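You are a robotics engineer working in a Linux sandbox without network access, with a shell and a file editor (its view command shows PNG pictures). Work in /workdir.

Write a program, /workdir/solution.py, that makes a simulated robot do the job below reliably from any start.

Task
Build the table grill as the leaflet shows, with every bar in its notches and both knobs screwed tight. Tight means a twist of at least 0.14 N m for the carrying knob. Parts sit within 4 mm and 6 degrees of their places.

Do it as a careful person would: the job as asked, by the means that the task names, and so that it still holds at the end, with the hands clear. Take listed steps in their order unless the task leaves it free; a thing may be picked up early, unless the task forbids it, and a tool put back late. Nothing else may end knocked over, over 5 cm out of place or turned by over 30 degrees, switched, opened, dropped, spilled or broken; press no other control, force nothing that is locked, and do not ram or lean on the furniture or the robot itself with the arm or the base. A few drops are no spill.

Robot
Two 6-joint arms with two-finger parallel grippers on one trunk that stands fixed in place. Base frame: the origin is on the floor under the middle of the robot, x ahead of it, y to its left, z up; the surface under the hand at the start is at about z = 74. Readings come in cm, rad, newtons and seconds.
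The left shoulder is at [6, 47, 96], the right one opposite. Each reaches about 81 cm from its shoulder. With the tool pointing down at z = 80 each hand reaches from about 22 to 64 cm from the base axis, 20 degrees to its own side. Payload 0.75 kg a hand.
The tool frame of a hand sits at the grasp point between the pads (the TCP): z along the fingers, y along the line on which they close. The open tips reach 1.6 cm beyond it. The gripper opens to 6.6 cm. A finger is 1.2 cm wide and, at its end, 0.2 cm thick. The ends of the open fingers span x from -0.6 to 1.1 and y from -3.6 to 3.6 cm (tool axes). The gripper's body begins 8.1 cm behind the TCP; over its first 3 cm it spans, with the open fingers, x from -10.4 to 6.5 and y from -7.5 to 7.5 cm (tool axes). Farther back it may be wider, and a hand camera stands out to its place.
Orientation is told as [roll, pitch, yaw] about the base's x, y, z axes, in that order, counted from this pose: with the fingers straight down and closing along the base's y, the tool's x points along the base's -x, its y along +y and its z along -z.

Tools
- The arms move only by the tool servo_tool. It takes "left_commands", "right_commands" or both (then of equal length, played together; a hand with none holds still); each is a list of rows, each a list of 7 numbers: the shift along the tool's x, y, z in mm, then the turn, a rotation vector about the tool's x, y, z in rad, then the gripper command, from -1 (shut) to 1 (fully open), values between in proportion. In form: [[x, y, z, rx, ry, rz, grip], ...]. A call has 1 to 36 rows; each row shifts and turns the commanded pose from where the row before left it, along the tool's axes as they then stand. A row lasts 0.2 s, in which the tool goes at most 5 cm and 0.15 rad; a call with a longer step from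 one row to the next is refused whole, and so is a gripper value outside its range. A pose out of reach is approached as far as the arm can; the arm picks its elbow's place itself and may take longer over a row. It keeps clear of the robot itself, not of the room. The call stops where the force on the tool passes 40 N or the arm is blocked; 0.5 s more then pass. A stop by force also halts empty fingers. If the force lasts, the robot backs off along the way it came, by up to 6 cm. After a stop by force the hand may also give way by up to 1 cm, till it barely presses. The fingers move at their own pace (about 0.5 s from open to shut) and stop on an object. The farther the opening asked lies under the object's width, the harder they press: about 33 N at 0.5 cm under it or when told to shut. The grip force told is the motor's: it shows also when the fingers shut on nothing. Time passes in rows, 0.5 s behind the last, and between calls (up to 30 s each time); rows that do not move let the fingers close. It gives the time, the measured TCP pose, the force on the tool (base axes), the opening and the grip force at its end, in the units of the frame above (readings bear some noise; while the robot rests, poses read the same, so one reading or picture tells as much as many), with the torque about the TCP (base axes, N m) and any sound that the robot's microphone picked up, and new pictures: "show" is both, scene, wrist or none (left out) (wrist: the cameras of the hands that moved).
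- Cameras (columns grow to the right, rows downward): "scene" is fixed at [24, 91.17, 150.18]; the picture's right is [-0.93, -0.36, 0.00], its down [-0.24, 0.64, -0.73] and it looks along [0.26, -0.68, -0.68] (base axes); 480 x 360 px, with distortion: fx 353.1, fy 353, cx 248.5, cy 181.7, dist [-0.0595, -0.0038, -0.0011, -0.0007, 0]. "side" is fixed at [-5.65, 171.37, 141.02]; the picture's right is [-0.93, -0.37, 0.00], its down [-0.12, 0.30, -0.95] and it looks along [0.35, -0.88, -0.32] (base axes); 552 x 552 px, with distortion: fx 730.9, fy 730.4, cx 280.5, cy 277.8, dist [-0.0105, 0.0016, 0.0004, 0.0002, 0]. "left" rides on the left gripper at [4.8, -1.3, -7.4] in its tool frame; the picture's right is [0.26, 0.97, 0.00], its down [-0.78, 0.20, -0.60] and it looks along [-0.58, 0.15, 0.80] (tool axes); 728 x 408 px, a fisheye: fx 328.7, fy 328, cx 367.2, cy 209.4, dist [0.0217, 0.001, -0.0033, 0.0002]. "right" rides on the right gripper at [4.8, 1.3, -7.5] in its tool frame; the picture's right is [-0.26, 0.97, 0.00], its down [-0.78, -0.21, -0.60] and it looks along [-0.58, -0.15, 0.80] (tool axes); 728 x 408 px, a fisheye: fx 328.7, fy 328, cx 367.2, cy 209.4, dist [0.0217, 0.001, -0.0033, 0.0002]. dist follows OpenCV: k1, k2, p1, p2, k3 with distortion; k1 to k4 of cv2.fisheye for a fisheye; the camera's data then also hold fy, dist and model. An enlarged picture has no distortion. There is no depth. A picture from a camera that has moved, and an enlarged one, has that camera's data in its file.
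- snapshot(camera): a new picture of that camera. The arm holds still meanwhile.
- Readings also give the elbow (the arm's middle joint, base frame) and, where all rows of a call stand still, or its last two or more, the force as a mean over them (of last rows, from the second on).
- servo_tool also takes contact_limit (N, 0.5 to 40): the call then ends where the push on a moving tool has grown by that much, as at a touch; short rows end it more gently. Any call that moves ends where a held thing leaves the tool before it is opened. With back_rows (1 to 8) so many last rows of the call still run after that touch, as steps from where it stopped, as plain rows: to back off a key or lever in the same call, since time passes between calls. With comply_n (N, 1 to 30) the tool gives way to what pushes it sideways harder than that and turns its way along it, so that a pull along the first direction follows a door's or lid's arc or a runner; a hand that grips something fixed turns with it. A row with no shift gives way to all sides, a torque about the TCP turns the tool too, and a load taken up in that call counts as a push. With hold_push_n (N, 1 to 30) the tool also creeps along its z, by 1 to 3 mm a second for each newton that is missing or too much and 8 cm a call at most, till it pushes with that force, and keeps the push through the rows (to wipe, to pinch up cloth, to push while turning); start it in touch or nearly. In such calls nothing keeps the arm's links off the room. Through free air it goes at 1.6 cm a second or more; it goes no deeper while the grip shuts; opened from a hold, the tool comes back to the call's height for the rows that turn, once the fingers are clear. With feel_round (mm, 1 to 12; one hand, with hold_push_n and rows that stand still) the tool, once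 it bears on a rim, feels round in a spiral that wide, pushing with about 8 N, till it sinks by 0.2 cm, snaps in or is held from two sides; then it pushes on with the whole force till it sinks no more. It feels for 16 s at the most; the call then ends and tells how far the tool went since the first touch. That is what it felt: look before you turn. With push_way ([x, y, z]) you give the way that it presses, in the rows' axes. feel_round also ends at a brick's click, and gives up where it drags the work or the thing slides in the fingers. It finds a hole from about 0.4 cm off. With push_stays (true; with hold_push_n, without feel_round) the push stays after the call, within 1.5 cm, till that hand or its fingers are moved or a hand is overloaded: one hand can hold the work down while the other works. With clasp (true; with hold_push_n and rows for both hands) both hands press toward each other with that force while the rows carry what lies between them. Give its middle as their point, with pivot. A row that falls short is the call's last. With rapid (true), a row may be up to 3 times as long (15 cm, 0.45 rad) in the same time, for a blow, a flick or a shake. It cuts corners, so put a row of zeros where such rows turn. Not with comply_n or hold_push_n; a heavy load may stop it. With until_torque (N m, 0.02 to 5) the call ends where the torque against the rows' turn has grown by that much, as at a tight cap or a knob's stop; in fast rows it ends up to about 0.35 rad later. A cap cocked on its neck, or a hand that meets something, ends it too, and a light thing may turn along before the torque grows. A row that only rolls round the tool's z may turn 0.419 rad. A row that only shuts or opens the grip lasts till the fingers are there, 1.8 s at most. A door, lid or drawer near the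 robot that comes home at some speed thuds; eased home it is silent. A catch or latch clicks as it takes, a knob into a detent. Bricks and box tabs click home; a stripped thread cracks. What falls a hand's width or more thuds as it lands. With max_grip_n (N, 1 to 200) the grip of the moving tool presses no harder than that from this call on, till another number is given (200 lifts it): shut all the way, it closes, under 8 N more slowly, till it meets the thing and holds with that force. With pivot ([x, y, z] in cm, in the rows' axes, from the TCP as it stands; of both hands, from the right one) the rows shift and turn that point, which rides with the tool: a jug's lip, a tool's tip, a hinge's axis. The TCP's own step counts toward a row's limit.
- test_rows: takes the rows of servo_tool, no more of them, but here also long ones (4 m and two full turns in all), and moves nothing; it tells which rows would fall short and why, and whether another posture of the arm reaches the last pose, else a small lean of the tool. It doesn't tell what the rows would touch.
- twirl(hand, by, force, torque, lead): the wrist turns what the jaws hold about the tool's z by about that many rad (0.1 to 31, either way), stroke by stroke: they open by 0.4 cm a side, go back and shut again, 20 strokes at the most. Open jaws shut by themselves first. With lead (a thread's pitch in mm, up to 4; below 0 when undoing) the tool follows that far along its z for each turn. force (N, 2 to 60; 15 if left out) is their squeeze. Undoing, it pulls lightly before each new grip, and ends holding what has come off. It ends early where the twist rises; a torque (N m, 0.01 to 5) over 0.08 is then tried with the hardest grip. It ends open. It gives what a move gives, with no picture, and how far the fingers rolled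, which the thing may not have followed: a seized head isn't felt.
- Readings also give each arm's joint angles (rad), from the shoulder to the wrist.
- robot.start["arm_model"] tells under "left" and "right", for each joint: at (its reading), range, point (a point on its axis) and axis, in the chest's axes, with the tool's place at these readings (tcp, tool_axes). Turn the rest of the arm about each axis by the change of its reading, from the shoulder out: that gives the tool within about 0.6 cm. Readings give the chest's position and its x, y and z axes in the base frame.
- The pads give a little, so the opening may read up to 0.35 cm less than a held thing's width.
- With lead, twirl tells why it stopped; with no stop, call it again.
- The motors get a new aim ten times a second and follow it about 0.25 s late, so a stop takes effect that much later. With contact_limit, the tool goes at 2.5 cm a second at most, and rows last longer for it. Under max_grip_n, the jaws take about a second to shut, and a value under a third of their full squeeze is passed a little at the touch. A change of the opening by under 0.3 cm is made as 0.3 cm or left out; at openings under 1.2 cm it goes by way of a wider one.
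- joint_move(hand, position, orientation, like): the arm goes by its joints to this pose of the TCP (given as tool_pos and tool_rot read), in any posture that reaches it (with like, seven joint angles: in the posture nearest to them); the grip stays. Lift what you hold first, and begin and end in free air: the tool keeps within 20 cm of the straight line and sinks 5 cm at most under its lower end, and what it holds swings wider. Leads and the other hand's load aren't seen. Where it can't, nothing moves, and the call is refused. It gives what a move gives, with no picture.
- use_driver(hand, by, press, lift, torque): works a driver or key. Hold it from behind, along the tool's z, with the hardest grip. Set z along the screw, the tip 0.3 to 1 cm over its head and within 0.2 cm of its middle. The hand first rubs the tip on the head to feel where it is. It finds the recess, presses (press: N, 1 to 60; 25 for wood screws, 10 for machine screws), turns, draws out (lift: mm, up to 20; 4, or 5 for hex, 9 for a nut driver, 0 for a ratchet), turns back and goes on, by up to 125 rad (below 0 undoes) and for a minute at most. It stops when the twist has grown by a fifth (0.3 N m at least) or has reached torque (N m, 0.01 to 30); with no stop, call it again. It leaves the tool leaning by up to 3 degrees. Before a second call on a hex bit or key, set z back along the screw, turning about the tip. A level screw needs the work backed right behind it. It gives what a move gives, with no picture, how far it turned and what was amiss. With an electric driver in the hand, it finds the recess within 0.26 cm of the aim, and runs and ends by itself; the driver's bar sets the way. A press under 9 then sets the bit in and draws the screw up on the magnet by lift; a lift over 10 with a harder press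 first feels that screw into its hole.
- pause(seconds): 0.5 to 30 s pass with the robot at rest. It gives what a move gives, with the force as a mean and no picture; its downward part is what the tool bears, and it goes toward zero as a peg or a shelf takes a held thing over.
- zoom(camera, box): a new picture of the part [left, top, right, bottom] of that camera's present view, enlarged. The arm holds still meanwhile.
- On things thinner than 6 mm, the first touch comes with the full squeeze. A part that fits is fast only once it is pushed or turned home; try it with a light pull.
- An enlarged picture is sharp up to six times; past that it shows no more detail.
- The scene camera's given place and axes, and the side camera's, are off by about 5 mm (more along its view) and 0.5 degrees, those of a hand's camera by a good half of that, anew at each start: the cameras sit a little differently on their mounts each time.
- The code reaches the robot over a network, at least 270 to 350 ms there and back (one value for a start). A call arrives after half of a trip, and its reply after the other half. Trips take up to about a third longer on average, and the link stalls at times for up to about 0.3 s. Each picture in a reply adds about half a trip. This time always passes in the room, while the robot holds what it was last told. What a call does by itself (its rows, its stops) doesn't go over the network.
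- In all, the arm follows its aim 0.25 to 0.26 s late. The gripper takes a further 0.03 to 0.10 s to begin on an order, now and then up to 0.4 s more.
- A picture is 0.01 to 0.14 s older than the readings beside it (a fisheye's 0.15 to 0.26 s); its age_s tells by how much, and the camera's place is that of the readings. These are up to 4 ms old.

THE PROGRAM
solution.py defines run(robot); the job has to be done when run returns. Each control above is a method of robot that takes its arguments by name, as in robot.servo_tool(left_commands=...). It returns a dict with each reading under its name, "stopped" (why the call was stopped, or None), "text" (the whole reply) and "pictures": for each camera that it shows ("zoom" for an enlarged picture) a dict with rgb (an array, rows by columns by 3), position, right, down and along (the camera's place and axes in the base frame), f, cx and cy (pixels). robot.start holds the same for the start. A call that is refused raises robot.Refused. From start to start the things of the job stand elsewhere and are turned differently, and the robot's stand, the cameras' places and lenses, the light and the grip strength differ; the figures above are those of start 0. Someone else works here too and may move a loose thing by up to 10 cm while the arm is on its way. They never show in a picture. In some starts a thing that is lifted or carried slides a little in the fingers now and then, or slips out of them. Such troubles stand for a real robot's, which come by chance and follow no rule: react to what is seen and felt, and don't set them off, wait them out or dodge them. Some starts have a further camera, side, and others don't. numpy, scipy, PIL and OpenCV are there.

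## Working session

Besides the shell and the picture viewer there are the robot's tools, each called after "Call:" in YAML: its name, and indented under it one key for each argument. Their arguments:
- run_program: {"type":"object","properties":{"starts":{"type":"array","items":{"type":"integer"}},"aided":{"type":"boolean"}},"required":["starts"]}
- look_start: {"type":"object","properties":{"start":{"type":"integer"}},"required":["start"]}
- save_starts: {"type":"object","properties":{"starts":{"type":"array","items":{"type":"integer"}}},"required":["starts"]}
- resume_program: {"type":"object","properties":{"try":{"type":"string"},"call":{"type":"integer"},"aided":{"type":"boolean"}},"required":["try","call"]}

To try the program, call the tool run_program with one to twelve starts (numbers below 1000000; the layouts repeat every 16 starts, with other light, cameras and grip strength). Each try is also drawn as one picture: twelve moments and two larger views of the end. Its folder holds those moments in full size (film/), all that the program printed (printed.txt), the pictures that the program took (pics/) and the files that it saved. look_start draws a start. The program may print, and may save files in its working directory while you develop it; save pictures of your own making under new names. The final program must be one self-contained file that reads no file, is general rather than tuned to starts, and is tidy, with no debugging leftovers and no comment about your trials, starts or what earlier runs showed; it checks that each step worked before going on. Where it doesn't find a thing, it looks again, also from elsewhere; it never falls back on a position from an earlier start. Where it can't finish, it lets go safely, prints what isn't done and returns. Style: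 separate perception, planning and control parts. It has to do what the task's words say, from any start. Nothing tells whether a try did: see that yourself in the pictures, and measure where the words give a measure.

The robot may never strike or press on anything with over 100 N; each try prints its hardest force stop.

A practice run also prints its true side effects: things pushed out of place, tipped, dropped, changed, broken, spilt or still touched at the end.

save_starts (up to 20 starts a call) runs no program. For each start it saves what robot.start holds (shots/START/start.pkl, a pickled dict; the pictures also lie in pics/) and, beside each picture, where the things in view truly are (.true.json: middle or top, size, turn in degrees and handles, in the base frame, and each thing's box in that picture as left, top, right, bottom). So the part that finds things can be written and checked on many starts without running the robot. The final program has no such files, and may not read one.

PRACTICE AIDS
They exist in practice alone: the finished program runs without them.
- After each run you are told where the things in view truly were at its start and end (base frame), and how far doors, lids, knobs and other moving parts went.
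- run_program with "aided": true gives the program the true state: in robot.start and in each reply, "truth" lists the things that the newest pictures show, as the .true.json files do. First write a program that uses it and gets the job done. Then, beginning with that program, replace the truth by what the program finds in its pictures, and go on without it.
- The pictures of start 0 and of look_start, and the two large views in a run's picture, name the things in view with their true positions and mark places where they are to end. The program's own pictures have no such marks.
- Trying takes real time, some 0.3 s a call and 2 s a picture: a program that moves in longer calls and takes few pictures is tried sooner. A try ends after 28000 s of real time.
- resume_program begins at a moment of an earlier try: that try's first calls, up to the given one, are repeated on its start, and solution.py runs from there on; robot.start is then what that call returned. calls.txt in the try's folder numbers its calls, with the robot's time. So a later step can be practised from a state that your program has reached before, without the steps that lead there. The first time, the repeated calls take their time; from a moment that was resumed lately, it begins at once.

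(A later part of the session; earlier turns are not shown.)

```bash
cd /workdir; ls; ls dev dev/src; wc -l dev/src/*; cat dev/build.sh
```

```text
__pycache__
dev
m0.png
m1.png
mont.py
pics
runs
shots
solution.py
start0
v.png
v1.png
v2.png
dev:
a2.py
a3.py
a4.py
a_log.py
armfit.pkl
armfit.py
armfit2.py
armfit3.py
b1.py
b2.py
b3.py
b4.py
b5.py
b6.py
base0.py
bg.py
build.sh
d1.py
d1.txt
d2.py
d2.txt
debug.py
dry.py
e.py
e1.py
ed.py
exp1.py
exp2.py
exp3.py
fb.py
fb2.py
fb3.py
fb4.py
fb5.py
fb_T.pkl
fb_T2.pkl
fb_T3.pkl
fb_T4.pkl
fb_T5.pkl
fg.py
fg2.py
fg3.py
fg_P.pkl
fg_P2.pkl
g1.py
geo.py
h1.py
lay.py
layouts.pkl
lib.py
m1.py
mfit.py
moved.py
ortho.py
p1.py
p2.py
p3.py
p4.py
parts0.py
pat.py
pfit.py
rk.py
rk2.py
rk_P.pkl
rk_T.pkl
sheet.py
sol.py
sol_old.py
src
src_bak1
src_bak2
src_bak3
t.py
t1.py
t_fric.py
t_hand.py
t_survey.py

dev/src:
10_geometry.py
20_models.py
30_measure.py
40_detect.py
45_gauge.py
50_paths.py
55_views.py
60_plan.py
62_drag.py
70_control.py
80_job.py
   257 dev/src/10_geometry.py
   251 dev/src/20_models.py
   269 dev/src/30_measure.py
   236 dev/src/40_detect.py
    99 dev/src/45_gauge.py
   123 dev/src/50_paths.py
    67 dev/src/55_views.py
   317 dev/src/60_plan.py
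   128 dev/src/62_drag.py
   230 dev/src/70_control.py
   475 dev/src/80_job.py
  2452 total
#!/bin/bash
# usage: build.sh [extra files...]  -> /workdir/solution.py ; dev/sol.py is the same without extras
cd /workdir/dev; cat src/*.py > sol.py; cat src/*.py "$@" > ../solution.py; python3 -m py_compile ../solution.py && wc -l ../solution.py
```

```bash
cd /workdir/dev; cat src/10_*.py src/20_*.py
```

```text
"""Builds the table grill with two arms and their hand cameras.

Perception finds the parts by their colours and then measures them by fitting the edges of
their models to the pictures.  Planning chooses where the firebox is to stand, the grips, the
viewpoints and the ways.  Control moves the soft arms against their friction.  The job, at the
end of the file, works through the leaflet and checks each step.

Lengths are in cm and angles in rad; a pose is a 4 x 4 matrix in the base frame.
"""
import itertools
import math
from dataclasses import dataclass, field, replace
from functools import lru_cache

import cv2
import numpy as np
from numpy.linalg import inv
from scipy import ndimage
from scipy.optimize import linear_sum_assignment
from scipy.spatial.distance import cdist
from scipy.spatial.transform import Rotation

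TABLE = 74.0
UP = np.array([0.0, 0.0, 1.0])
UPRIGHT = np.eye(4)


class Trouble(Exception):
    """A step did not go as planned; the text says how."""


# ======================================================================================
# Geometry
# ======================================================================================

def unit(v):
    v = np.asarray(v, float)
    return v / (np.linalg.norm(v, axis=-1, keepdims=True) + 1e-12)


def rot(v):
    return cv2.Rodrigues(np.asarray(v, float))[0]


def rotvec(R):
    return Rotation.from_matrix(R).as_rotvec()


def about(axis, angle):
    """The rotation about coordinate axis 0, 1 or 2."""
    c, s = math.cos(angle), math.sin(angle)
    if axis == 2:
        return np.array([[c, -s, 0], [s, c, 0], [0, 0, 1.0]])
    if axis == 1:
        return np.array([[c, 0, s], [0, 1.0, 0], [-s, 0, c]])
    return np.array([[1.0, 0, 0], [0, c, -s], [0, s, c]])


def pose(R=None, p=(0, 0, 0)):
    T = np.eye(4)
    T[:3, 3] = p
    if R is not None:
        T[:3, :3] = R
    return T


def upright(x, y, yaw=0.0, z=TABLE):
    return pose(about(2, yaw), (x, y, z))


def yaw_of(T):
    return math.atan2(T[1, 0], T[0, 0])


def wrap(angle):
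    return (angle + np.pi) % (2 * np.pi) - np.pi


def shifted(T, d):
    T = np.array(T)
    T[..., :3, 3] += d
    return T


def turned(T, centre, R):
    """A pose turned about a point."""
    return pose(R, centre - R @ centre) @ T


def apply(T, X):
    return np.asarray(X, float) @ T[:3, :3].T + T[:3, 3]


def twist(d):
    """The pose made of a shift d[:3] and a rotation vector d[3:]."""
    return pose(rot(d[3:]), d[:3])


def untwist(T):
    return np.r_[T[:3, 3], rotvec(T[:3, :3])]


def adjoint(T):
    """Takes small twists from the frame T to the frame in which T is given."""
    R = T[:3, :3]
    return np.block([[R, np.cross(T[:3, 3], R.T).T], [np.zeros((3, 3)), R]])


def blend(A, B, t):
    return A @ twist(t * untwist(inv(A) @ B))


def pose_between(local, placed):
    """The pose on the table that takes two points of a thing to where they have got to."""
    (x0, y0, _), (x1, y1, _) = np.subtract(*local), np.subtract(*placed)
    R = about(2, math.atan2(y1, x1) - math.atan2(y0, x0))
    x, y, _ = np.mean(placed, 0) - R @ np.mean(local, 0)
    return pose(R, (x, y, TABLE))


def nearest_rotation(M):
    u, _, vt = np.linalg.svd(M)
    return u @ vt


class Solid:
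    """A convex body between two matching polygons.

    Where the body is round, its facet edges show only on its silhouette: "mantle" marks the
    edges that join the polygons as such, "ends" those of the polygons themselves.
    """

    def __init__(self, a, b, smooth=None):
        self.a, self.b, self.smooth = np.asarray(a, float), np.asarray(b, float), smooth

    def moved(self, T):
        return Solid(apply(T, self.a), apply(T, self.b), self.smooth)

    def edges(self):
        a, b = self.a, self.b
        on_ends = np.arange(3 * len(a)) < 2 * len(a)
        smooth = (on_ends & (self.smooth == "ends")) | (~on_ends & (self.smooth == "mantle"))
        return np.r_[a, b, a], np.r_[np.roll(a, -1, 0), np.roll(b, -1, 0), b], smooth

    def planes(self):
        a, b = self.a, self.b
        a1, b1 = np.roll(a, -1, 0), np.roll(b, -1, 0)
        n = unit(np.r_[np.cross(b1 - a, b - a1), [np.cross(a, a1).sum(0)], [np.cross(b, b1).sum(0)]])
        p = np.r_[(a + a1 + b + b1) / 4, [a.mean(0)], [b.mean(0)]]
        n *= np.sign(((p - (a.mean(0) + b.mean(0)) / 2) * n).sum(1))[:, None]
        return np.c_[n, -(n * p).sum(1)]


def prism(polygon, low, high, axis=2):
    polygon = np.asarray(polygon, float)
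    return Solid(np.insert(polygon, axis, low, 1), np.insert(polygon, axis, high, 1))


def box(x0, x1, y0, y1, z0, z1):
    return prism([(x0, y0), (x1, y0), (x1, y1), (x0, y1)], z0, z1)


def cone(r0, r1, z0, z1, centre=(0, 0), n=20):
    angles = np.arange(n) * 2 * np.pi / n
    circle = np.c_[np.cos(angles), np.sin(angles)]
    return Solid(np.insert(centre + r0 * circle, 2, z0, 1), np.insert(centre + r1 * circle, 2, z1, 1), "mantle")


def lathe(profile, centre=(0, 0), n=20):
    """The ring that a convex (radius, height) profile sweeps."""
    r, z = np.transpose(profile)
    cuts = [np.c_[centre[0] + r * np.cos(a), centre[1] + r * np.sin(a), z] for a in np.linspace(0, 2 * np.pi, n + 1)]
    return [Solid(a, b, "ends") for a, b in zip(cuts, cuts[1:])]


def socket(x, y, half_x, half_y, wall, z0, z1, lead, lead_depth):
    """Four walls round a rectangular opening with a chamfered lead-in."""
    def cut(centre, half, s):
        return [(centre + s * half, z0), (centre + s * (half + wall), z0), (centre + s * (half + wall), z1),
                (centre + s * (half + lead), z1), (centre + s * half, z1 - lead_depth)]
    return [solid for s in (-1, 1) for solid in (
        prism(cut(x, half_x, s), y - half_y - wall, y + half_y + wall, 1),
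        prism(cut(y, half_y, s), x - half_x - wall, x + half_x + wall, 0))]


def mirrored(polygon):
    return [(-x, z) for x, z in polygon]


class Body:
    """A union of convex solids that points and rays can be tested against."""

    def __init__(self, solids):
        self.solids = solids
        planes = [solid.planes() for solid in solids]
        self.planes = np.concatenate(planes).astype("f4")
        self.first = np.cumsum([0] + [len(p) for p in planes[:-1]])
        self.corners = np.concatenate([np.r_[solid.a, solid.b] for solid in solids])
        self.low, self.high = self.corners.min(0), self.corners.max(0)
        self.boxes = np.float32([[f(np.r_[solid.a, solid.b], 0) for solid in solids] for f in (np.min, np.max)])
        self.centre, self.radius = (self.low + self.high) / 2, np.linalg.norm(self.high - self.low) / 2

    def distance(self, X):
        """A lower bound of the points' distances, below zero inside."""
        X = X.astype("f4")
        heights = np.maximum.reduceat(X @ self.planes[:, :3].T + self.planes[:, 3], self.first, 1)
        beyond = sum(np.square(x[:, None] - np.clip(x[:, None], low, high)) for x, low, high in zip(X.T, *self.boxes.swapaxes(1, 2)))
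        return np.where(heights > 0, np.maximum(heights, np.sqrt(beyond)), heights).min(1)

    def hides(self, eye, X, grow=0.0):
        """Which of the points this body, grown a little, hides from the eye."""
        rays = X - eye
        along = np.clip(rays @ (self.centre - eye) / (rays * rays).sum(1), 0, 1)
        hidden = np.linalg.norm(eye + along[:, None] * rays - self.centre, axis=1) < self.radius + 2 * grow
        if hidden.any():
            start = (self.planes[:, :3] @ eye + self.planes[:, 3] - grow).astype("f4")
            slope = rays[hidden].astype("f4") @ self.planes[:, :3].T
            with np.errstate(divide="ignore", invalid="ignore"):
                t = -start / slope
            enter = np.maximum.reduceat(np.where(slope < 0, t, 0), self.first, 1)
            leave = np.minimum.reduceat(np.where(slope >= 0, t, 1), self.first, 1)
            hidden[hidden] = (np.maximum(enter, 0) < np.minimum(leave, 1)).any(1)
        return hidden


class Shape(Body):
    """A body with sample points along the edges of its surface."""

    def __init__(self, solids, step=0.4, wanted=None):
        super().__init__(solids)
        A, B, smooth = (np.concatenate(part) for part in zip(*(solid.edges() for solid in solids)))
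        length = np.linalg.norm(B - A, axis=1)
        count = np.where(length > 0.15, np.maximum(1, np.round(length / step)), 0).astype(int)
        edge = np.repeat(np.arange(len(A)), count)
        X = A[edge] + np.concatenate([(np.arange(n) + 0.5) / n for n in count if n])[:, None] * (B - A)[edge]
        D = unit(B - A)[edge]
        # A small ring of probes round a sample tells a true edge from a seam between two solids.
        u = unit(np.cross(D, [0.31, 0.53, 0.79]))
        ring = np.stack([np.cos(a) * u + np.sin(a) * np.cross(D, u) for a in np.arange(48) * np.pi / 24 + 0.013])
        inside = np.stack([self.distance(X + 0.01 * probe) < 0 for probe in ring])
        filled = inside.sum(0)
        keep = ((filled > 0) & (filled < 46) & (np.abs(filled - 24) > 2)) | (smooth[edge] & (filled < 30))
        keep &= np.isin(np.arange(len(X)), np.unique(np.c_[X, np.abs(D)].round(2), axis=0, return_index=True)[1])
        if wanted:
            keep &= wanted(X)
        self.points, self.directions, self.smooth = X[keep], D[keep], smooth[edge][keep]
        self.normals = unit(-(ring * inside[:, :, None]).sum(0))[keep]
        self.spacing = (length / np.maximum(count, 1))[edge][keep]

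    def visible(self, eye):
        """The indices of the edge samples that show from the eye."""
        X = self.points + 0.004 * self.normals
        rays = unit(X - eye)
        across = np.linalg.norm(np.cross(rays, self.directions), axis=1)
        sharp = ~self.smooth | (np.abs((rays * self.normals).sum(1)) < 0.16 * across)
        index = np.flatnonzero(sharp & (across > 0.17))
        return index[~self.hides(eye, X[index])]


# ======================================================================================
# Models of the things.  Each stands upright on its origin with its length along x; the
# firebox has its grease ring toward -y.
# ======================================================================================

def plate(polygons, thickness):
    return [prism(polygon, -thickness / 2, thickness / 2, 1) for polygon in polygons]


def firebox_solids():
    solids = [box(-11.4, 11.4, -7, 7, 2.0, 2.4), cone(2.07, 2.07, 2.0, 2.4, (0, -9.1))]
    solids += socket(0, 0, 11.1, 6.7, 0.3, 2.4, 4.2, 0.08, 0.13)
    solids += socket(0, 8.14, 10.05, 0.18, 0.3, 2.0, 4.6, 0.14, 0.24)
    solids += lathe([(1.67, 2.4), (2.07, 2.4), (2.07, 3.4), (1.82, 3.4), (1.67, 3.25)], (0, -9.1))
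    for x in (-7.2, 0, 7.2):
        solids += socket(x, 0, 2.67, 5.57, 0.315, 2.4, 3.0, 0.15, 0.22)
    for s in (-1, 1):
        solids += socket(s * 12.05, 0, 0.25, 6.55, 0.3, 2.0, 5.0, 0.15, 0.25)
        solids += [box(s * 6.2, s * 6.8, *rest) for rest in (
            (-7.78, -7.0, 2.0, 6.6), (-10.18, -6.82, 6.6, 7.18), (-10.18, -9.68, 7.18, 8.18), (-7.32, -6.82, 7.18, 8.18))]
        solids += [box(s * 9.7, s * 11.1, t * 5.4, t * 6.8, 0, 2.0) for t in (-1, 1)]
    return solids


def brick_solids():
    return [box(-5.5, 5.5, -2.6, 2.6, 0, 2.6)]


def cup_solids():
    return [cone(1.48, 1.6, 0, 0.12), cone(1.6, 1.6, 0.12, 0.45)] + lathe([(1.32, 0.45), (1.6, 0.45), (1.6, 3.2), (1.32, 3.2)])


def gutter_solids():
    floor = [box(*sides, 0, 0.12) for s in (-1, 1) for sides in ((s * 0.6, s * 10, -1.1, 1.1), (-1, 1, s * 0.6, s * 1.1))]
    drain = lathe([(0.4, 0), (0.9, 0), (0.9, 0.12), (0.4, 0.12)], n=12)
    return floor + drain + socket(0, 0, 9.85, 0.95, 0.15, 0.12, 1.7, 0.001, 0.01)


def frame_solids():
    ear = [(5.06, 6.5), (6.5, 6.5), (6.5, 7.5), (5.18, 7.5), (5.06, 7.3)]
    return plate([[(-6.5, 0.3), (-6.2, 0), (6.2, 0), (6.5, 0.3), (6.5, 6.5), (-6.5, 6.5)], ear, mirrored(ear),
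                  [(-4.54, 6.5), (4.54, 6.5), (4.54, 7.3), (4.42, 7.5), (-4.42, 7.5), (-4.54, 7.3)],
                  [(-2.6, 7.5), (2.6, 7.5), (0.9, 9.2), (-0.9, 9.2)]], 0.4) + [
        cone(0.7, 0.7, 9.1, 9.6), cone(0.29, 0.29, 9.6, 10.8)]


def bearer_solids():
    foot = [(12.44, 0), (13.1, 0), (13.1, 0.8), (12.31, 0.8), (12.31, 0.15)]
    end = [(9, 1.6), (13.1, 1.6), (13.1, 2.4), (9.8, 2.4)]
    teeth = [[(x - 1.8, 1.6), (x + 1.8, 1.6), (x + 1, 2.4), (x - 1, 2.4)] for x in (-7.2, -3.6, 0, 3.6, 7.2)]
    return plate([[(-13.1, 0.8), (13.1, 0.8), (13.1, 1.6), (-13.1, 1.6)], foot, mirrored(foot), end, mirrored(end),
                  [(-11.66, 0), (11.66, 0), (11.79, 0.15), (11.79, 0.8), (-11.79, 0.8), (-11.79, 0.15)]] + teeth, 0.4)


def bar_solids():
    slope = [(0, 0.3), (0.9, 1.2), (0.69, 1.29), (0, 0.6)]
    lip = [(0.9, 1.2), (0.9, 1.9), (0.69, 1.9), (0.69, 1.29)]
    leg = [(0, 0), (0.7, 0), (0.7, 1.05), (0, 0.35)]
    return ([prism(p, -7.5, 7.5, 0) for p in (slope, mirrored(slope), lip, mirrored(lip))]
            + [prism(p, s * 5.2, s * 5.67, 0) for p in (leg, mirrored(leg)) for s in (-1, 1)])


def back_plate_solids():
    half = [(9.7, 0), (10, 0.3), (10, 8.84), (8.34, 10.5)]
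    return plate([half + mirrored(half)[::-1]], 0.26)


def knob_solids():
    return [cone(1.1, 1.1, 0, 1.33), cone(1.1, 1.5, 1.33, 1.8), cone(1.5, 1.5, 1.8, 3.2), cone(1.5, 1.1, 3.2, 3.6)]


def rack_solids():
    """The wooden rack; its plates stand across it, along x."""
    walls = [2.1, 0.3, -0.3, -4.0, -4.6, -8.35, -8.85, -12.35, -12.85, -16.4, -16.8, -18.75]
    return [box(-4.5, 4.5, -19.4, 2.1, 0, 0.5)] + [box(-2.8, 2.8, a, b, 0.5, 2.37) for a, b in zip(walls[::2], walls[1::2])]


def leaflet_solids():
    """The leaflet on its stand; it faces -y."""
    return [prism([(-0.4, 0), (15.4, 26.2), (18, 0)], -21, 21, 0)]


MODELS = {"firebox": firebox_solids, "brick": brick_solids, "cup": cup_solids, "gutter": gutter_solids,
          "frame": frame_solids, "bearer": bearer_solids, "bar": bar_solids, "back plate": back_plate_solids,
          "knob": knob_solids, "rack": rack_solids, "leaflet": leaflet_solids}


@lru_cache(None)
def shape_of(kind):
    return Shape(MODELS[kind](), {"firebox": 0.6, "leaflet": 1.0}.get(kind, 0.3))


@lru_cache(None)
def frame_top():
    return Shape(frame_solids(), 0.15, lambda X: X[:, 2] > 7.6)


# The foot of a frame's stud, and how high above it a knob rests before it is turned.
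STUD, THREAD = np.array([0.0, 0.0, 9.6]), 0.62
PLATES, ROUND, LONG = ("frame", "bearer", "back plate"), ("cup", "knob"), ("brick", "gutter", "bearer", "bar")
RACK_SLOTS = [(kind, upright(0, y, z=1.0)) for kind, y in (
    ("frame", 0), ("frame", -4.3), ("bearer", -8.6), ("bearer", -12.6), ("back plate", -16.6))]

# How a part may lie when it has fallen, on the table or on the rack.
FALLEN = {kind: [pose(about(0, angle), (0, 0, height)) for angle, height in ways] for kind, ways in {
    "brick": [(np.pi / 2, 2.6)], "cup": [(np.pi / 2, 1.6)], "gutter": [(np.pi / 2, 1.1), (np.pi, 1.7)],
    "frame": [(1.52, 0.2)], "bearer": [(np.pi / 2, 0.2), (np.pi / 2, 2.57)], "bar": [(1.4, 0.69), (np.pi, 1.9)],
    "back plate": [(np.pi / 2, 0.13)], "knob": [(1.35, 1.07)]}.items()}

# The leaflet's steps in their order: the kind of part and its seats in the firebox's frame.
STEPS = [
    ("brick", [upright(x, 0, np.pi / 2, 2.4) for x in (-7.2, 0, 7.2)]),
    ("cup", [upright(0, -9.1, 0, 2.4)]),
    ("gutter", [upright(0, -8.5, 0, 7.2)]),
    ("frame", [upright(x, 0, np.pi / 2, 2.4) for x in (-12.05, 12.05)]),
    ("bearer", [upright(0, y, 0, 8.1) for y in (4.8, -4.8)]),
    ("bar", [upright(x, 0, np.pi / 2, 9.4) for x in (-9, -5.4, -1.8, 1.8, 5.4, 9)]),
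    ("back plate", [upright(0, 8.14, 0, 2.4)]),
    ("knob", [upright(x, 0, 0, 12.0) for x in (-12.05, 12.05)]),
]


@dataclass(eq=False)
class Thing:
    """Something on the table; the firebox or the rack may be its carrier, and it may be in a seat."""
    kind: str
    T: np.ndarray
    carrier: "Thing" = None
    seat: np.ndarray = None
    tight: bool = False

    @property
    def shape(self):
        return shape_of(self.kind)

    @property
    def middle(self):
        return apply(self.T, self.shape.centre)


# ======================================================================================
# Model of the robot.  An arm's joints are waist, shoulder, elbow, forearm roll, wrist bend
# and wrist roll.
# ======================================================================================

SHOULDERS = {"left": np.array([6.0, 47.0, 96.0]), "right": np.array([6.0, -47.0, 96.0])}
UPPER_ARM, FOREARM, HAND = np.array([6.0, 0.0, 30.0]), 30.0, 20.0
JOINT_LOW = np.array([-2.6, -1.5, 0.52, -2.0, 0.2, -2.85])
JOINT_HIGH = np.array([2.6, 1.21, 2.9, 2.0, 2.1, 2.85])
FINGERS_DOWN = np.diag([-1.0, 1.0, -1.0])
WIDE_OPEN = 6.6
FINGERTIP = np.array([0.4, 0.0, 1.55])
STAND = Body([box(-30, 18.5, -75, 75, 0, 83.5), box(-30, 2, -14, 14, 0, 170)]
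             + [cone(11, 11, 83, 102, shoulder[:2], 8) for shoulder in SHOULDERS.values()])


def joint_frames(side, q):
    """The points and axes of the six joints, and the pose of the tool."""
    waist = about(2, q[0])
    fore = waist @ about(1, q[1] + q[2])
    rolled = fore @ about(2, q[3])
    R = rolled @ about(1, q[4]) @ about(2, q[5])
    shoulder = SHOULDERS[side]
    elbow = shoulder + waist @ about(1, q[1]) @ UPPER_ARM
    wrist = elbow + FOREARM * fore[:, 2]
    return (np.array([shoulder, shoulder, elbow, elbow, wrist, wrist]),
            np.array([UP, waist[:, 1], waist[:, 1], fore[:, 2], rolled[:, 1], R[:, 2]]),
            pose(R, wrist + HAND * R[:, 2]))


def tool_pose(side, q):
    return joint_frames(side, q)[2]


def joints_for(side, T):
    """The elbow-up joint angles for tool poses, or for the nearest ones where they lie too far."""
    x, y, z = np.moveaxis(T[..., :3, 3] - HAND * T[..., :3, 2] - SHOULDERS[side], -1, 0)
    upper, crank = math.hypot(UPPER_ARM[0], UPPER_ARM[2]), math.atan2(UPPER_ARM[0], UPPER_ARM[2])
    bend = np.arccos(np.clip((x * x + y * y + z * z - upper ** 2 - FOREARM ** 2) / (2 * upper * FOREARM), -1, 1))
    waist = np.arctan2(y, x)
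    lean = np.arctan2(np.hypot(x, y), z) - np.arctan2(FOREARM * np.sin(bend), upper + FOREARM * np.cos(bend))
    cos, sin, pitch = np.cos(waist)[..., None], np.sin(waist)[..., None], (lean + bend)[..., None]
    outward, sideways = cos * T[..., 0, :3] + sin * T[..., 1, :3], cos * T[..., 1, :3] - sin * T[..., 0, :3]
    across = np.cos(pitch) * outward - np.sin(pitch) * T[..., 2, :3]
    along = np.sin(pitch) * outward + np.cos(pitch) * T[..., 2, :3]
    return np.stack([waist, lean - crank, bend + crank, np.arctan2(sideways[..., 2], across[..., 2]),
                     np.arccos(np.clip(along[..., 2], -1, 1)), np.arctan2(along[..., 1], -along[..., 0])], -1)


def joint_room(q):
    """How far postures keep from the nearest joint limit, and from having the wrist over the waist."""
    outward = UPPER_ARM[0] * np.cos(q[..., 1]) + UPPER_ARM[2] * np.sin(q[..., 1]) + FOREARM * np.sin(q[..., 1] + q[..., 2])
    return np.minimum(np.minimum(q - JOINT_LOW, JOINT_HIGH - q).min(-1), outward / FOREARM - 0.45)


def gravity_torques(side, q):
    """The arm's own weight at its joints, in N m."""
    points, axes, T = joint_frames(side, q)
    weights = [(8.0, 1, (points[1] + 2 * points[2]) / 3), (7.0, 3, 0.4 * points[2] + 0.6 * points[4]),
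               (8.0, 5, apply(T, (0.0, 0.0, -12.0)))]
    torques = np.zeros(6)
    for weight, last, at in weights:
        lever = (at - points)[:last + 1] / 100
        torques[:last + 1] += weight * (lever[:, 0] * axes[:last + 1, 1] - lever[:, 1] * axes[:last + 1, 0])
    return torques


def finger_solids(gap, whole=True):
    """Both fingers in the tool's frame: their tapering ends and, if whole, their roots."""
    def slab(outline, s, inner, outer):
        return Solid(*[[(x, s * (gap / 2 + 0.1 * (1.55 - z) + depth(z)), z) for x, z in outline] for depth in (inner, outer)])
    solids = []
    for s in (-1, 1):
        solids.append(slab([(-0.11, 1.55), (0.9, 1.55), (1.78, -3), (-1.74, -3)], s, lambda z: 0, lambda z: 0.67 - 0.33 * z))
        if whole:
            solids += [slab(outline, s, lambda z: 0, lambda z: 1.9) for outline in (
                [(1.78, -3), (2.3, -5.5), (-2.8, -5.5), (-1.74, -3)],
                [(2.1, -4.3), (3.0, -5.1), (3.2, -5.9), (2.6, -6.9), (2.6, -8.5), (-2.2, -8.5), (-3.0, -5.9)])]
        else:
            solids.append(slab([(0.29, -0.25), (0.83, -3), (-0.7, -3)], s, lambda z: -0.012, lambda z: 0.05))
    return solids


@lru_cache(None)
def fingers(gap):
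    return Body(finger_solids(gap))


@lru_cache(None)
def hand_balls(gap):
    """Balls (x, y, z, radius) that cover the hand, fine at the fingertips."""
    balls = [(0, y, -10.6, 2.5) for y in (-5, -2.5, 0, 2.5, 5)] + [(0, 0, z, 4.0) for z in (-13.5, -17, -21)]
    balls += [(x, y, -8.9, 0.9) for x in (-0.9, 0.9) for y in (-6.5, -5.2, -3.9, 3.9, 5.2, 6.5)] + [(-5.5, 0, -12.5, 2.5)]
    balls += [(5.2, y, -8.6, 1.5) for y in (-1.3, 1.3)] + [(-9.4, y, -12.4, 2.6) for y in (-1.0, 1.0)]
    for s in (-1, 1):
        for z in (1.45, 1.1, 0.7, 0.2, -0.4, -1.1, -1.9, -2.8, -4.0, -5.5, -7.2):
            radius = min(0.33 - 0.165 * z, 1.22 + 0.05 * z)
            low, high = max(0.45 + 0.36 * (z - 2.5), -3.0) - 0.2 + radius, min(1.2 - 0.19 * z + 0.8 * (z < -5), 3.2) - radius
            for x in np.linspace(low, high, max(2, round((high - low) / max(radius, 0.3)))):
                balls.append((x, s * (gap / 2 + 0.1 * (1.55 - z) + radius), z, radius))
    return np.array(balls)


def arm_balls(side, q, gap):
    """Balls that cover the forearm and the hand."""
    points, _, T = joint_frames(side, q)
    hand = hand_balls(round(gap, 1))
    forearm = points[2] + np.linspace(0, 0.85, 6)[:, None] * (points[4] - points[2])
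    return np.r_[np.c_[forearm, np.full(6, 4.0)], np.c_[apply(T, hand[:, :3]), hand[:, 3]]]
```

```bash
cd /workdir/dev; cat src/30_*.py
```

```text
# ======================================================================================
# Perception: pictures, and measuring a pose by fitting a model's edges to them
# ======================================================================================

class View:
    """A picture from a hand camera, with its lens, its pose T and what stands in its way."""

    def __init__(self, picture, side, read, gap, balls):
        self.rgb = picture["rgb"]
        self.side, self.read, self.gap, self.balls = side, read, round(gap, 1), balls
        self.size = np.array(self.rgb.shape[1::-1])
        self.lens = picture.get("dist") if picture.get("model") == "fisheye" else None
        self.focal = np.array([picture["f"], picture.get("fy", picture["f"])])
        self.centre = np.array([picture["cx"], picture["cy"]]) + (0.0 if self.lens is None else 0.5)
        self.T = self.mount = np.eye(4)
        self.tone = cv2.GaussianBlur(8 * np.sqrt(self.rgb.astype("f4") + 4), (0, 0), 0.8)
        rng = np.random.default_rng(0)
        spots = rng.uniform(0.2 * self.size, 0.8 * self.size, (400, 2))
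        self.noise = max(0.08, float(np.median(self.profiles(spots, unit(rng.normal(size=(400, 2))), 3, 3.0))))

    @property
    def eye(self):
        return self.T[:3, 3]

    def distortion(self, angle):
        return 1 + sum(k * angle ** (2 * i + 2) for i, k in enumerate(self.lens))

    def pixels(self, X):
        C = (X - self.eye) @ self.T[:3, :3]
        if self.lens is None:
            return C[..., :2] / np.maximum(C[..., 2:], 1e-3) * self.focal + self.centre
        radius = np.hypot(C[..., 0], C[..., 1]) + 1e-9
        angle = np.minimum(np.arctan2(radius, C[..., 2]), 1.5)
        return C[..., :2] * (angle * self.distortion(angle) / radius)[..., None] * self.focal + self.centre

    def rays(self, pixels):
        xy = (pixels - self.centre) / self.focal
        if self.lens is not None:
            radius = np.linalg.norm(xy, axis=1) + 1e-9
            angle = np.minimum(radius / self.distortion(radius / self.distortion(radius)), 1.5)
            xy = xy * (np.tan(angle) / radius)[:, None]
        return unit(np.c_[xy, np.ones(len(xy))]) @ self.T[:3, :3].T

    def frames(self, pixels, margin=4):
        inside = ((pixels > margin) & (pixels < self.size - 1 - margin)).all(-1)
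        return inside if self.lens is None else inside & (np.linalg.norm(pixels - self.centre, axis=-1) < 345)

    def shows(self, X, others=()):
        """Which points lie in the picture and behind neither the robot nor one of the other things."""
        shown = self.frames(self.pixels(X))
        shown[shown] = in_sight(X[shown], self.T @ inv(self.mount), self.mount, self.gap, self.balls, others)
        return shown

    def profiles(self, pixels, normals, reach, length):
        """The strength of an edge across each pixel's normal, at the offsets -reach to reach."""
        tangents = np.c_[-normals[:, 1], normals[:, 0]] * np.reshape(length, (-1, 1))
        across = np.arange(-reach - 1, reach + 2)[None, :, None] * normals[:, None]
        total = 0
        for along in (-1, -0.5, 0, 0.5, 1):
            at = ((pixels + along * tangents)[:, None] + across).astype("f4")
            total = total + cv2.remap(self.tone, at, None, cv2.INTER_LINEAR, borderMode=cv2.BORDER_REPLICATE)
        slope = (total[:, 2:] - total[:, :-2]) / 10
        grey = slope.mean(2)
        return np.sqrt(grey ** 2 + ((slope - grey[..., None]) ** 2).sum(2))


def in_sight(X, tool, mount, gap, balls, others):
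    """Which points a hand's camera sees past its own fingers, the other arm's balls and the other things."""
    eye = (tool @ mount)[:3, 3]
    seen = np.ones(len(X), bool)
    bodies = [(fingers(gap), tool, 0.1)] if gap >= 0 else []
    for body, T, grow in bodies + [(thing.shape, thing.T, 0.04) for thing in others]:
        back = inv(T)
        seen[seen] = ~body.hides(apply(back, eye), apply(back, X[seen]), grow)
    if len(balls):
        rays, centres = X[seen] - eye, balls[:, :3] - eye
        square, dots = (rays * rays).sum(1)[:, None], rays @ centres.T
        along = np.clip(dots / square, 0, 1)
        seen[seen] = ((centres * centres).sum(1) - 2 * along * dots + along ** 2 * square > (balls[:, 3] + 0.1) ** 2).all(1)
    return seen


class Outline:
    """The edge samples of a shape that show in one view, and how they move with the shape."""

    def __init__(self, view, shape, T, others, most=700):
        index = shape.visible(apply(inv(T), view.eye))
        index = index[view.shows(apply(T, shape.points[index]), others)]
        if len(index) > most:
            index = np.random.default_rng(0).choice(index, most, replace=False)
        self.view, self.points = view, shape.points[index]
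        self.steps = shape.directions[index] * shape.spacing[index, None]
        self.put(T)

    def __len__(self):
        return len(self.points)

    def put(self, T):
        X = apply(T, self.points)
        self.pixels = self.view.pixels(X)
        tangents = (self.view.pixels(X + 0.02 * self.steps @ T[:3, :3].T) - self.pixels) / 0.02
        self.length = np.linalg.norm(tangents, axis=1)
        self.normals = unit(np.c_[tangents[:, 1], -tangents[:, 0]])
        shift = np.stack([((self.view.pixels(X + 0.01 * axis) - self.pixels) * self.normals).sum(1) / 0.01
                          for axis in T[:3, :3].T], 1)
        self.jacobian = np.c_[shift, np.cross(self.points, shift)]
        self.weight = np.minimum(1, self.length / 4)

    def profiles(self, reach):
        return self.view.profiles(self.pixels, self.normals, reach, np.clip(self.length / 2, 1, 5))

    def nearest_edges(self, spread):
        """For each sample the offset in pixels of the best edge near by, and its weight."""
        reach = int(3 * spread) + 2
        strength = self.profiles(reach)
        before, here, after = strength[:, :-2], strength[:, 1:-1], strength[:, 2:]
        offset = np.arange(1 - reach, reach) + np.clip(
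            0.5 * (before - after) / np.minimum(before - 2 * here + after, -1e-6), -0.5, 0.5)
        clear = np.maximum(here / self.view.noise - 2, 0)
        clear /= clear + 3
        score = np.where((here >= before) & (here > after), clear * np.exp(-0.5 * (offset / spread) ** 2), 0)
        best = np.arange(len(score)), score.argmax(1)
        return offset[best], np.where(score[best] > 1e-3, clear[best], 0) * self.weight


@dataclass
class Fit:
    """A measured pose, the share of the model's edges found there, and the covariance of its twist."""
    T: np.ndarray
    share: float = 0.0
    count: int = 0
    covariance: np.ndarray = field(default_factory=lambda: np.eye(6))

    def error_at(self, points):
        """The largest standard error among these points of the model."""
        slopes = [np.c_[np.eye(3), np.cross(np.eye(3), point).T] for point in points]
        return max(math.sqrt(np.trace(J @ self.covariance @ J.T)) for J in slopes)


def freedom(shift, turn, frame=None):
    """How a pose may be off: a column for each standard error, given in a frame of the model."""
    spread = np.diag(np.r_[np.broadcast_to(shift, 3), np.broadcast_to(turn, 3)])
    return spread if frame is None else adjoint(frame) @ spread


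def search_edges(outlines, T0, free, rng):
    """Anneals toward the pose whose outline lies on the most edges; returns it in standard errors."""
    z, width = np.zeros(free.shape[1]), 1.0
    while True:
        for outline in outlines:
            outline.put(T0 @ twist(free @ z))
        tables, blurs = [], []
        for outline in outlines:
            J = outline.jacobian @ free
            spread = width * math.sqrt((J * J).sum(1).mean())
            blur = max(0.8, spread / 4)
            reach = int(min(90, 3 * spread + 6 * blur))
            strength = outline.profiles(reach)
            strength = cv2.GaussianBlur(strength / (strength + 1.0 + 3 * outline.view.noise), (0, 1), blur)
            strength -= 0.7 * cv2.GaussianBlur(strength, (0, 1), 6 * blur)
            some = rng.permutation(len(J))[:300]
            tables.append((J[some].astype("f4"), (strength * outline.weight[:, None])[some] * len(J) / len(some), reach))
            blurs.append(blur)
        mean, covariance = np.zeros(len(z)), np.eye(len(z)) * width ** 2
        for _ in range(3):
            trials = rng.multivariate_normal(mean, covariance, 900)
            score = -0.002 * sum(map(len, outlines)) * ((z + trials) ** 2).sum(1)
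            for J, strength, reach in tables:
                column = np.clip(np.rint(trials.astype("f4") @ J.T).astype(int) + reach, 0, 2 * reach)
                score += strength[np.arange(len(J)), column].sum(1)
            best = trials[np.argsort(-score)[:30]]
            mean, covariance = best.mean(0), 1.5 * np.cov(best.T) + 1e-4 * width ** 2 * np.eye(len(z))
        z, width = z + mean, width * 0.45
        if max(blurs) < 1.3:
            return z


def fit(shape, T0, free, views, others=(), tries=2):
    """Measures a shape's pose near T0.  With no tries it only settles on the nearest edges."""
    def outlines_at(T):
        return [outline for outline in (Outline(view, shape, T, others) for view in views) if len(outline) > 5]

    best, first, rng = Fit(T0), outlines_at(T0), np.random.default_rng(0)
    for attempt in range(tries + 1 if first else 0):
        z = search_edges(first, T0, free, rng) if attempt else np.zeros(free.shape[1])
        outlines = outlines_at(T0 @ twist(free @ z)) if attempt else first
        if not outlines:
            continue
        for spread in (3.0, 2.0, 1.4, 1.0, 1.0):
            for outline in outlines:
                outline.put(T0 @ twist(free @ z))
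            offset, weight = (np.concatenate(part) for part in zip(*(o.nearest_edges(spread) for o in outlines)))
            J, step = np.concatenate([outline.jacobian for outline in outlines]) @ free, np.zeros(len(z))
            for scale in (1.0, 0.7, 0.5, 0.5):
                robust = weight / (1 + ((offset - J @ step) / (scale * spread)) ** 2) ** 2 / spread ** 2
                information = J.T @ (J * robust[:, None]) + np.eye(len(z))
                step = np.linalg.solve(information, J.T @ (robust * offset) - z)
            z = z + step
        expected = np.concatenate([outline.weight for outline in outlines])
        share = np.minimum(2 * weight, expected) @ np.exp(-0.5 * (offset / 0.8) ** 2) / expected.sum()
        if share > best.share:
            best = Fit(T0 @ twist(free @ z), share, len(offset), free @ inv(information) @ free.T)
    return best


# ======================================================================================
# Perception: where the arms and their cameras truly are
# ======================================================================================

class Calibration:
    """The errors of one arm: joint offsets, sag under its own weight, and the camera's mount."""
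    SPREAD = np.r_[0.02, 0.008, 0.01, 0.03, 0.035, 0.05, [0.0015, 0.003, 0.008, 0.008], [0.04] * 3, [0.003] * 3]

    def __init__(self, side, mount):
        self.side, self.measured_mount, self.errors = side, mount, np.zeros(len(self.SPREAD))

    @property
    def mount(self):
        return self.measured_mount @ twist(self.errors[10:])

    def offsets(self, q):
        return self.errors[:6] + np.r_[0, self.errors[6:10], 0] * gravity_torques(self.side, q)

    def camera(self, read):
        return tool_pose(self.side, read + self.offsets(read)) @ self.mount

    def place(self, view):
        view.T, view.mount = self.camera(view.read), self.mount
        return view

    def measure_mount(self, views):
        """Finds the camera's place on the hand from the fingers in its pictures."""
        found = []
        for view in views:
            ends = Shape(finger_solids(view.gap, whole=False), 0.12, lambda X: X[:, 2] > (-2.6 + 2.0 * (X[:, 0] > 1.2)))
            gap, balls, view.gap, view.balls = view.gap, view.balls, -1, ()
            seen = fit(ends, view.T @ inv(self.mount), freedom(0.3, 0.005, self.mount), [view])
            view.gap, view.balls = gap, balls
            found.append((seen.share, untwist(inv(self.mount) @ inv(seen.T) @ view.T)))
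        top = max(share for share, _ in found)
        if top > 0.4:
            self.measured_mount = self.mount @ twist(np.median([d for share, d in found if share > 0.8 * top], axis=0))


def calibrate(calibrations, sightings):
    """Fits both arms' errors to sightings (view, fit) of the resting firebox; returns its pose."""
    relative = [inv(view.T) @ seen.T for view, seen in sightings]
    floors = [freedom(0.04, 0.0015, inv(T)) for T in relative]
    weights = [inv(np.linalg.cholesky(2 * seen.covariance + floor @ floor.T))
               for (_, seen), floor in zip(sightings, floors)]
    start = sightings[0][1].T
    spread = np.r_[Calibration.SPREAD, Calibration.SPREAD, 10, 10, 1]

    def misfits(z):
        errors = z * spread
        calibrations["left"].errors, calibrations["right"].errors = np.split(errors[:-3], 2)
        T = upright(start[0, 3] + errors[-3], start[1, 3] + errors[-2], yaw_of(start) + errors[-1])
        return T, np.array([W @ untwist(inv(T) @ calibrations[view.side].camera(view.read) @ Z)
                            for (view, _), Z, W in zip(sightings, relative, weights)])

    z = np.zeros(len(spread))
    for scale in (1000, 30, 8, 5):
        misfit = misfits(z)[1]
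        J = np.stack([(misfits(z + 1e-4 * step)[1] - misfit).ravel() / 1e-4 for step in np.eye(len(z))], 1)
        robust = np.repeat(1 / (1 + (misfit ** 2).sum(1) / scale ** 2), 6)
        z = z - np.linalg.solve(J.T @ (J * robust[:, None]) + np.eye(len(z)), J.T @ (robust * misfit.ravel()) + z)
    return misfits(z)[0]
```

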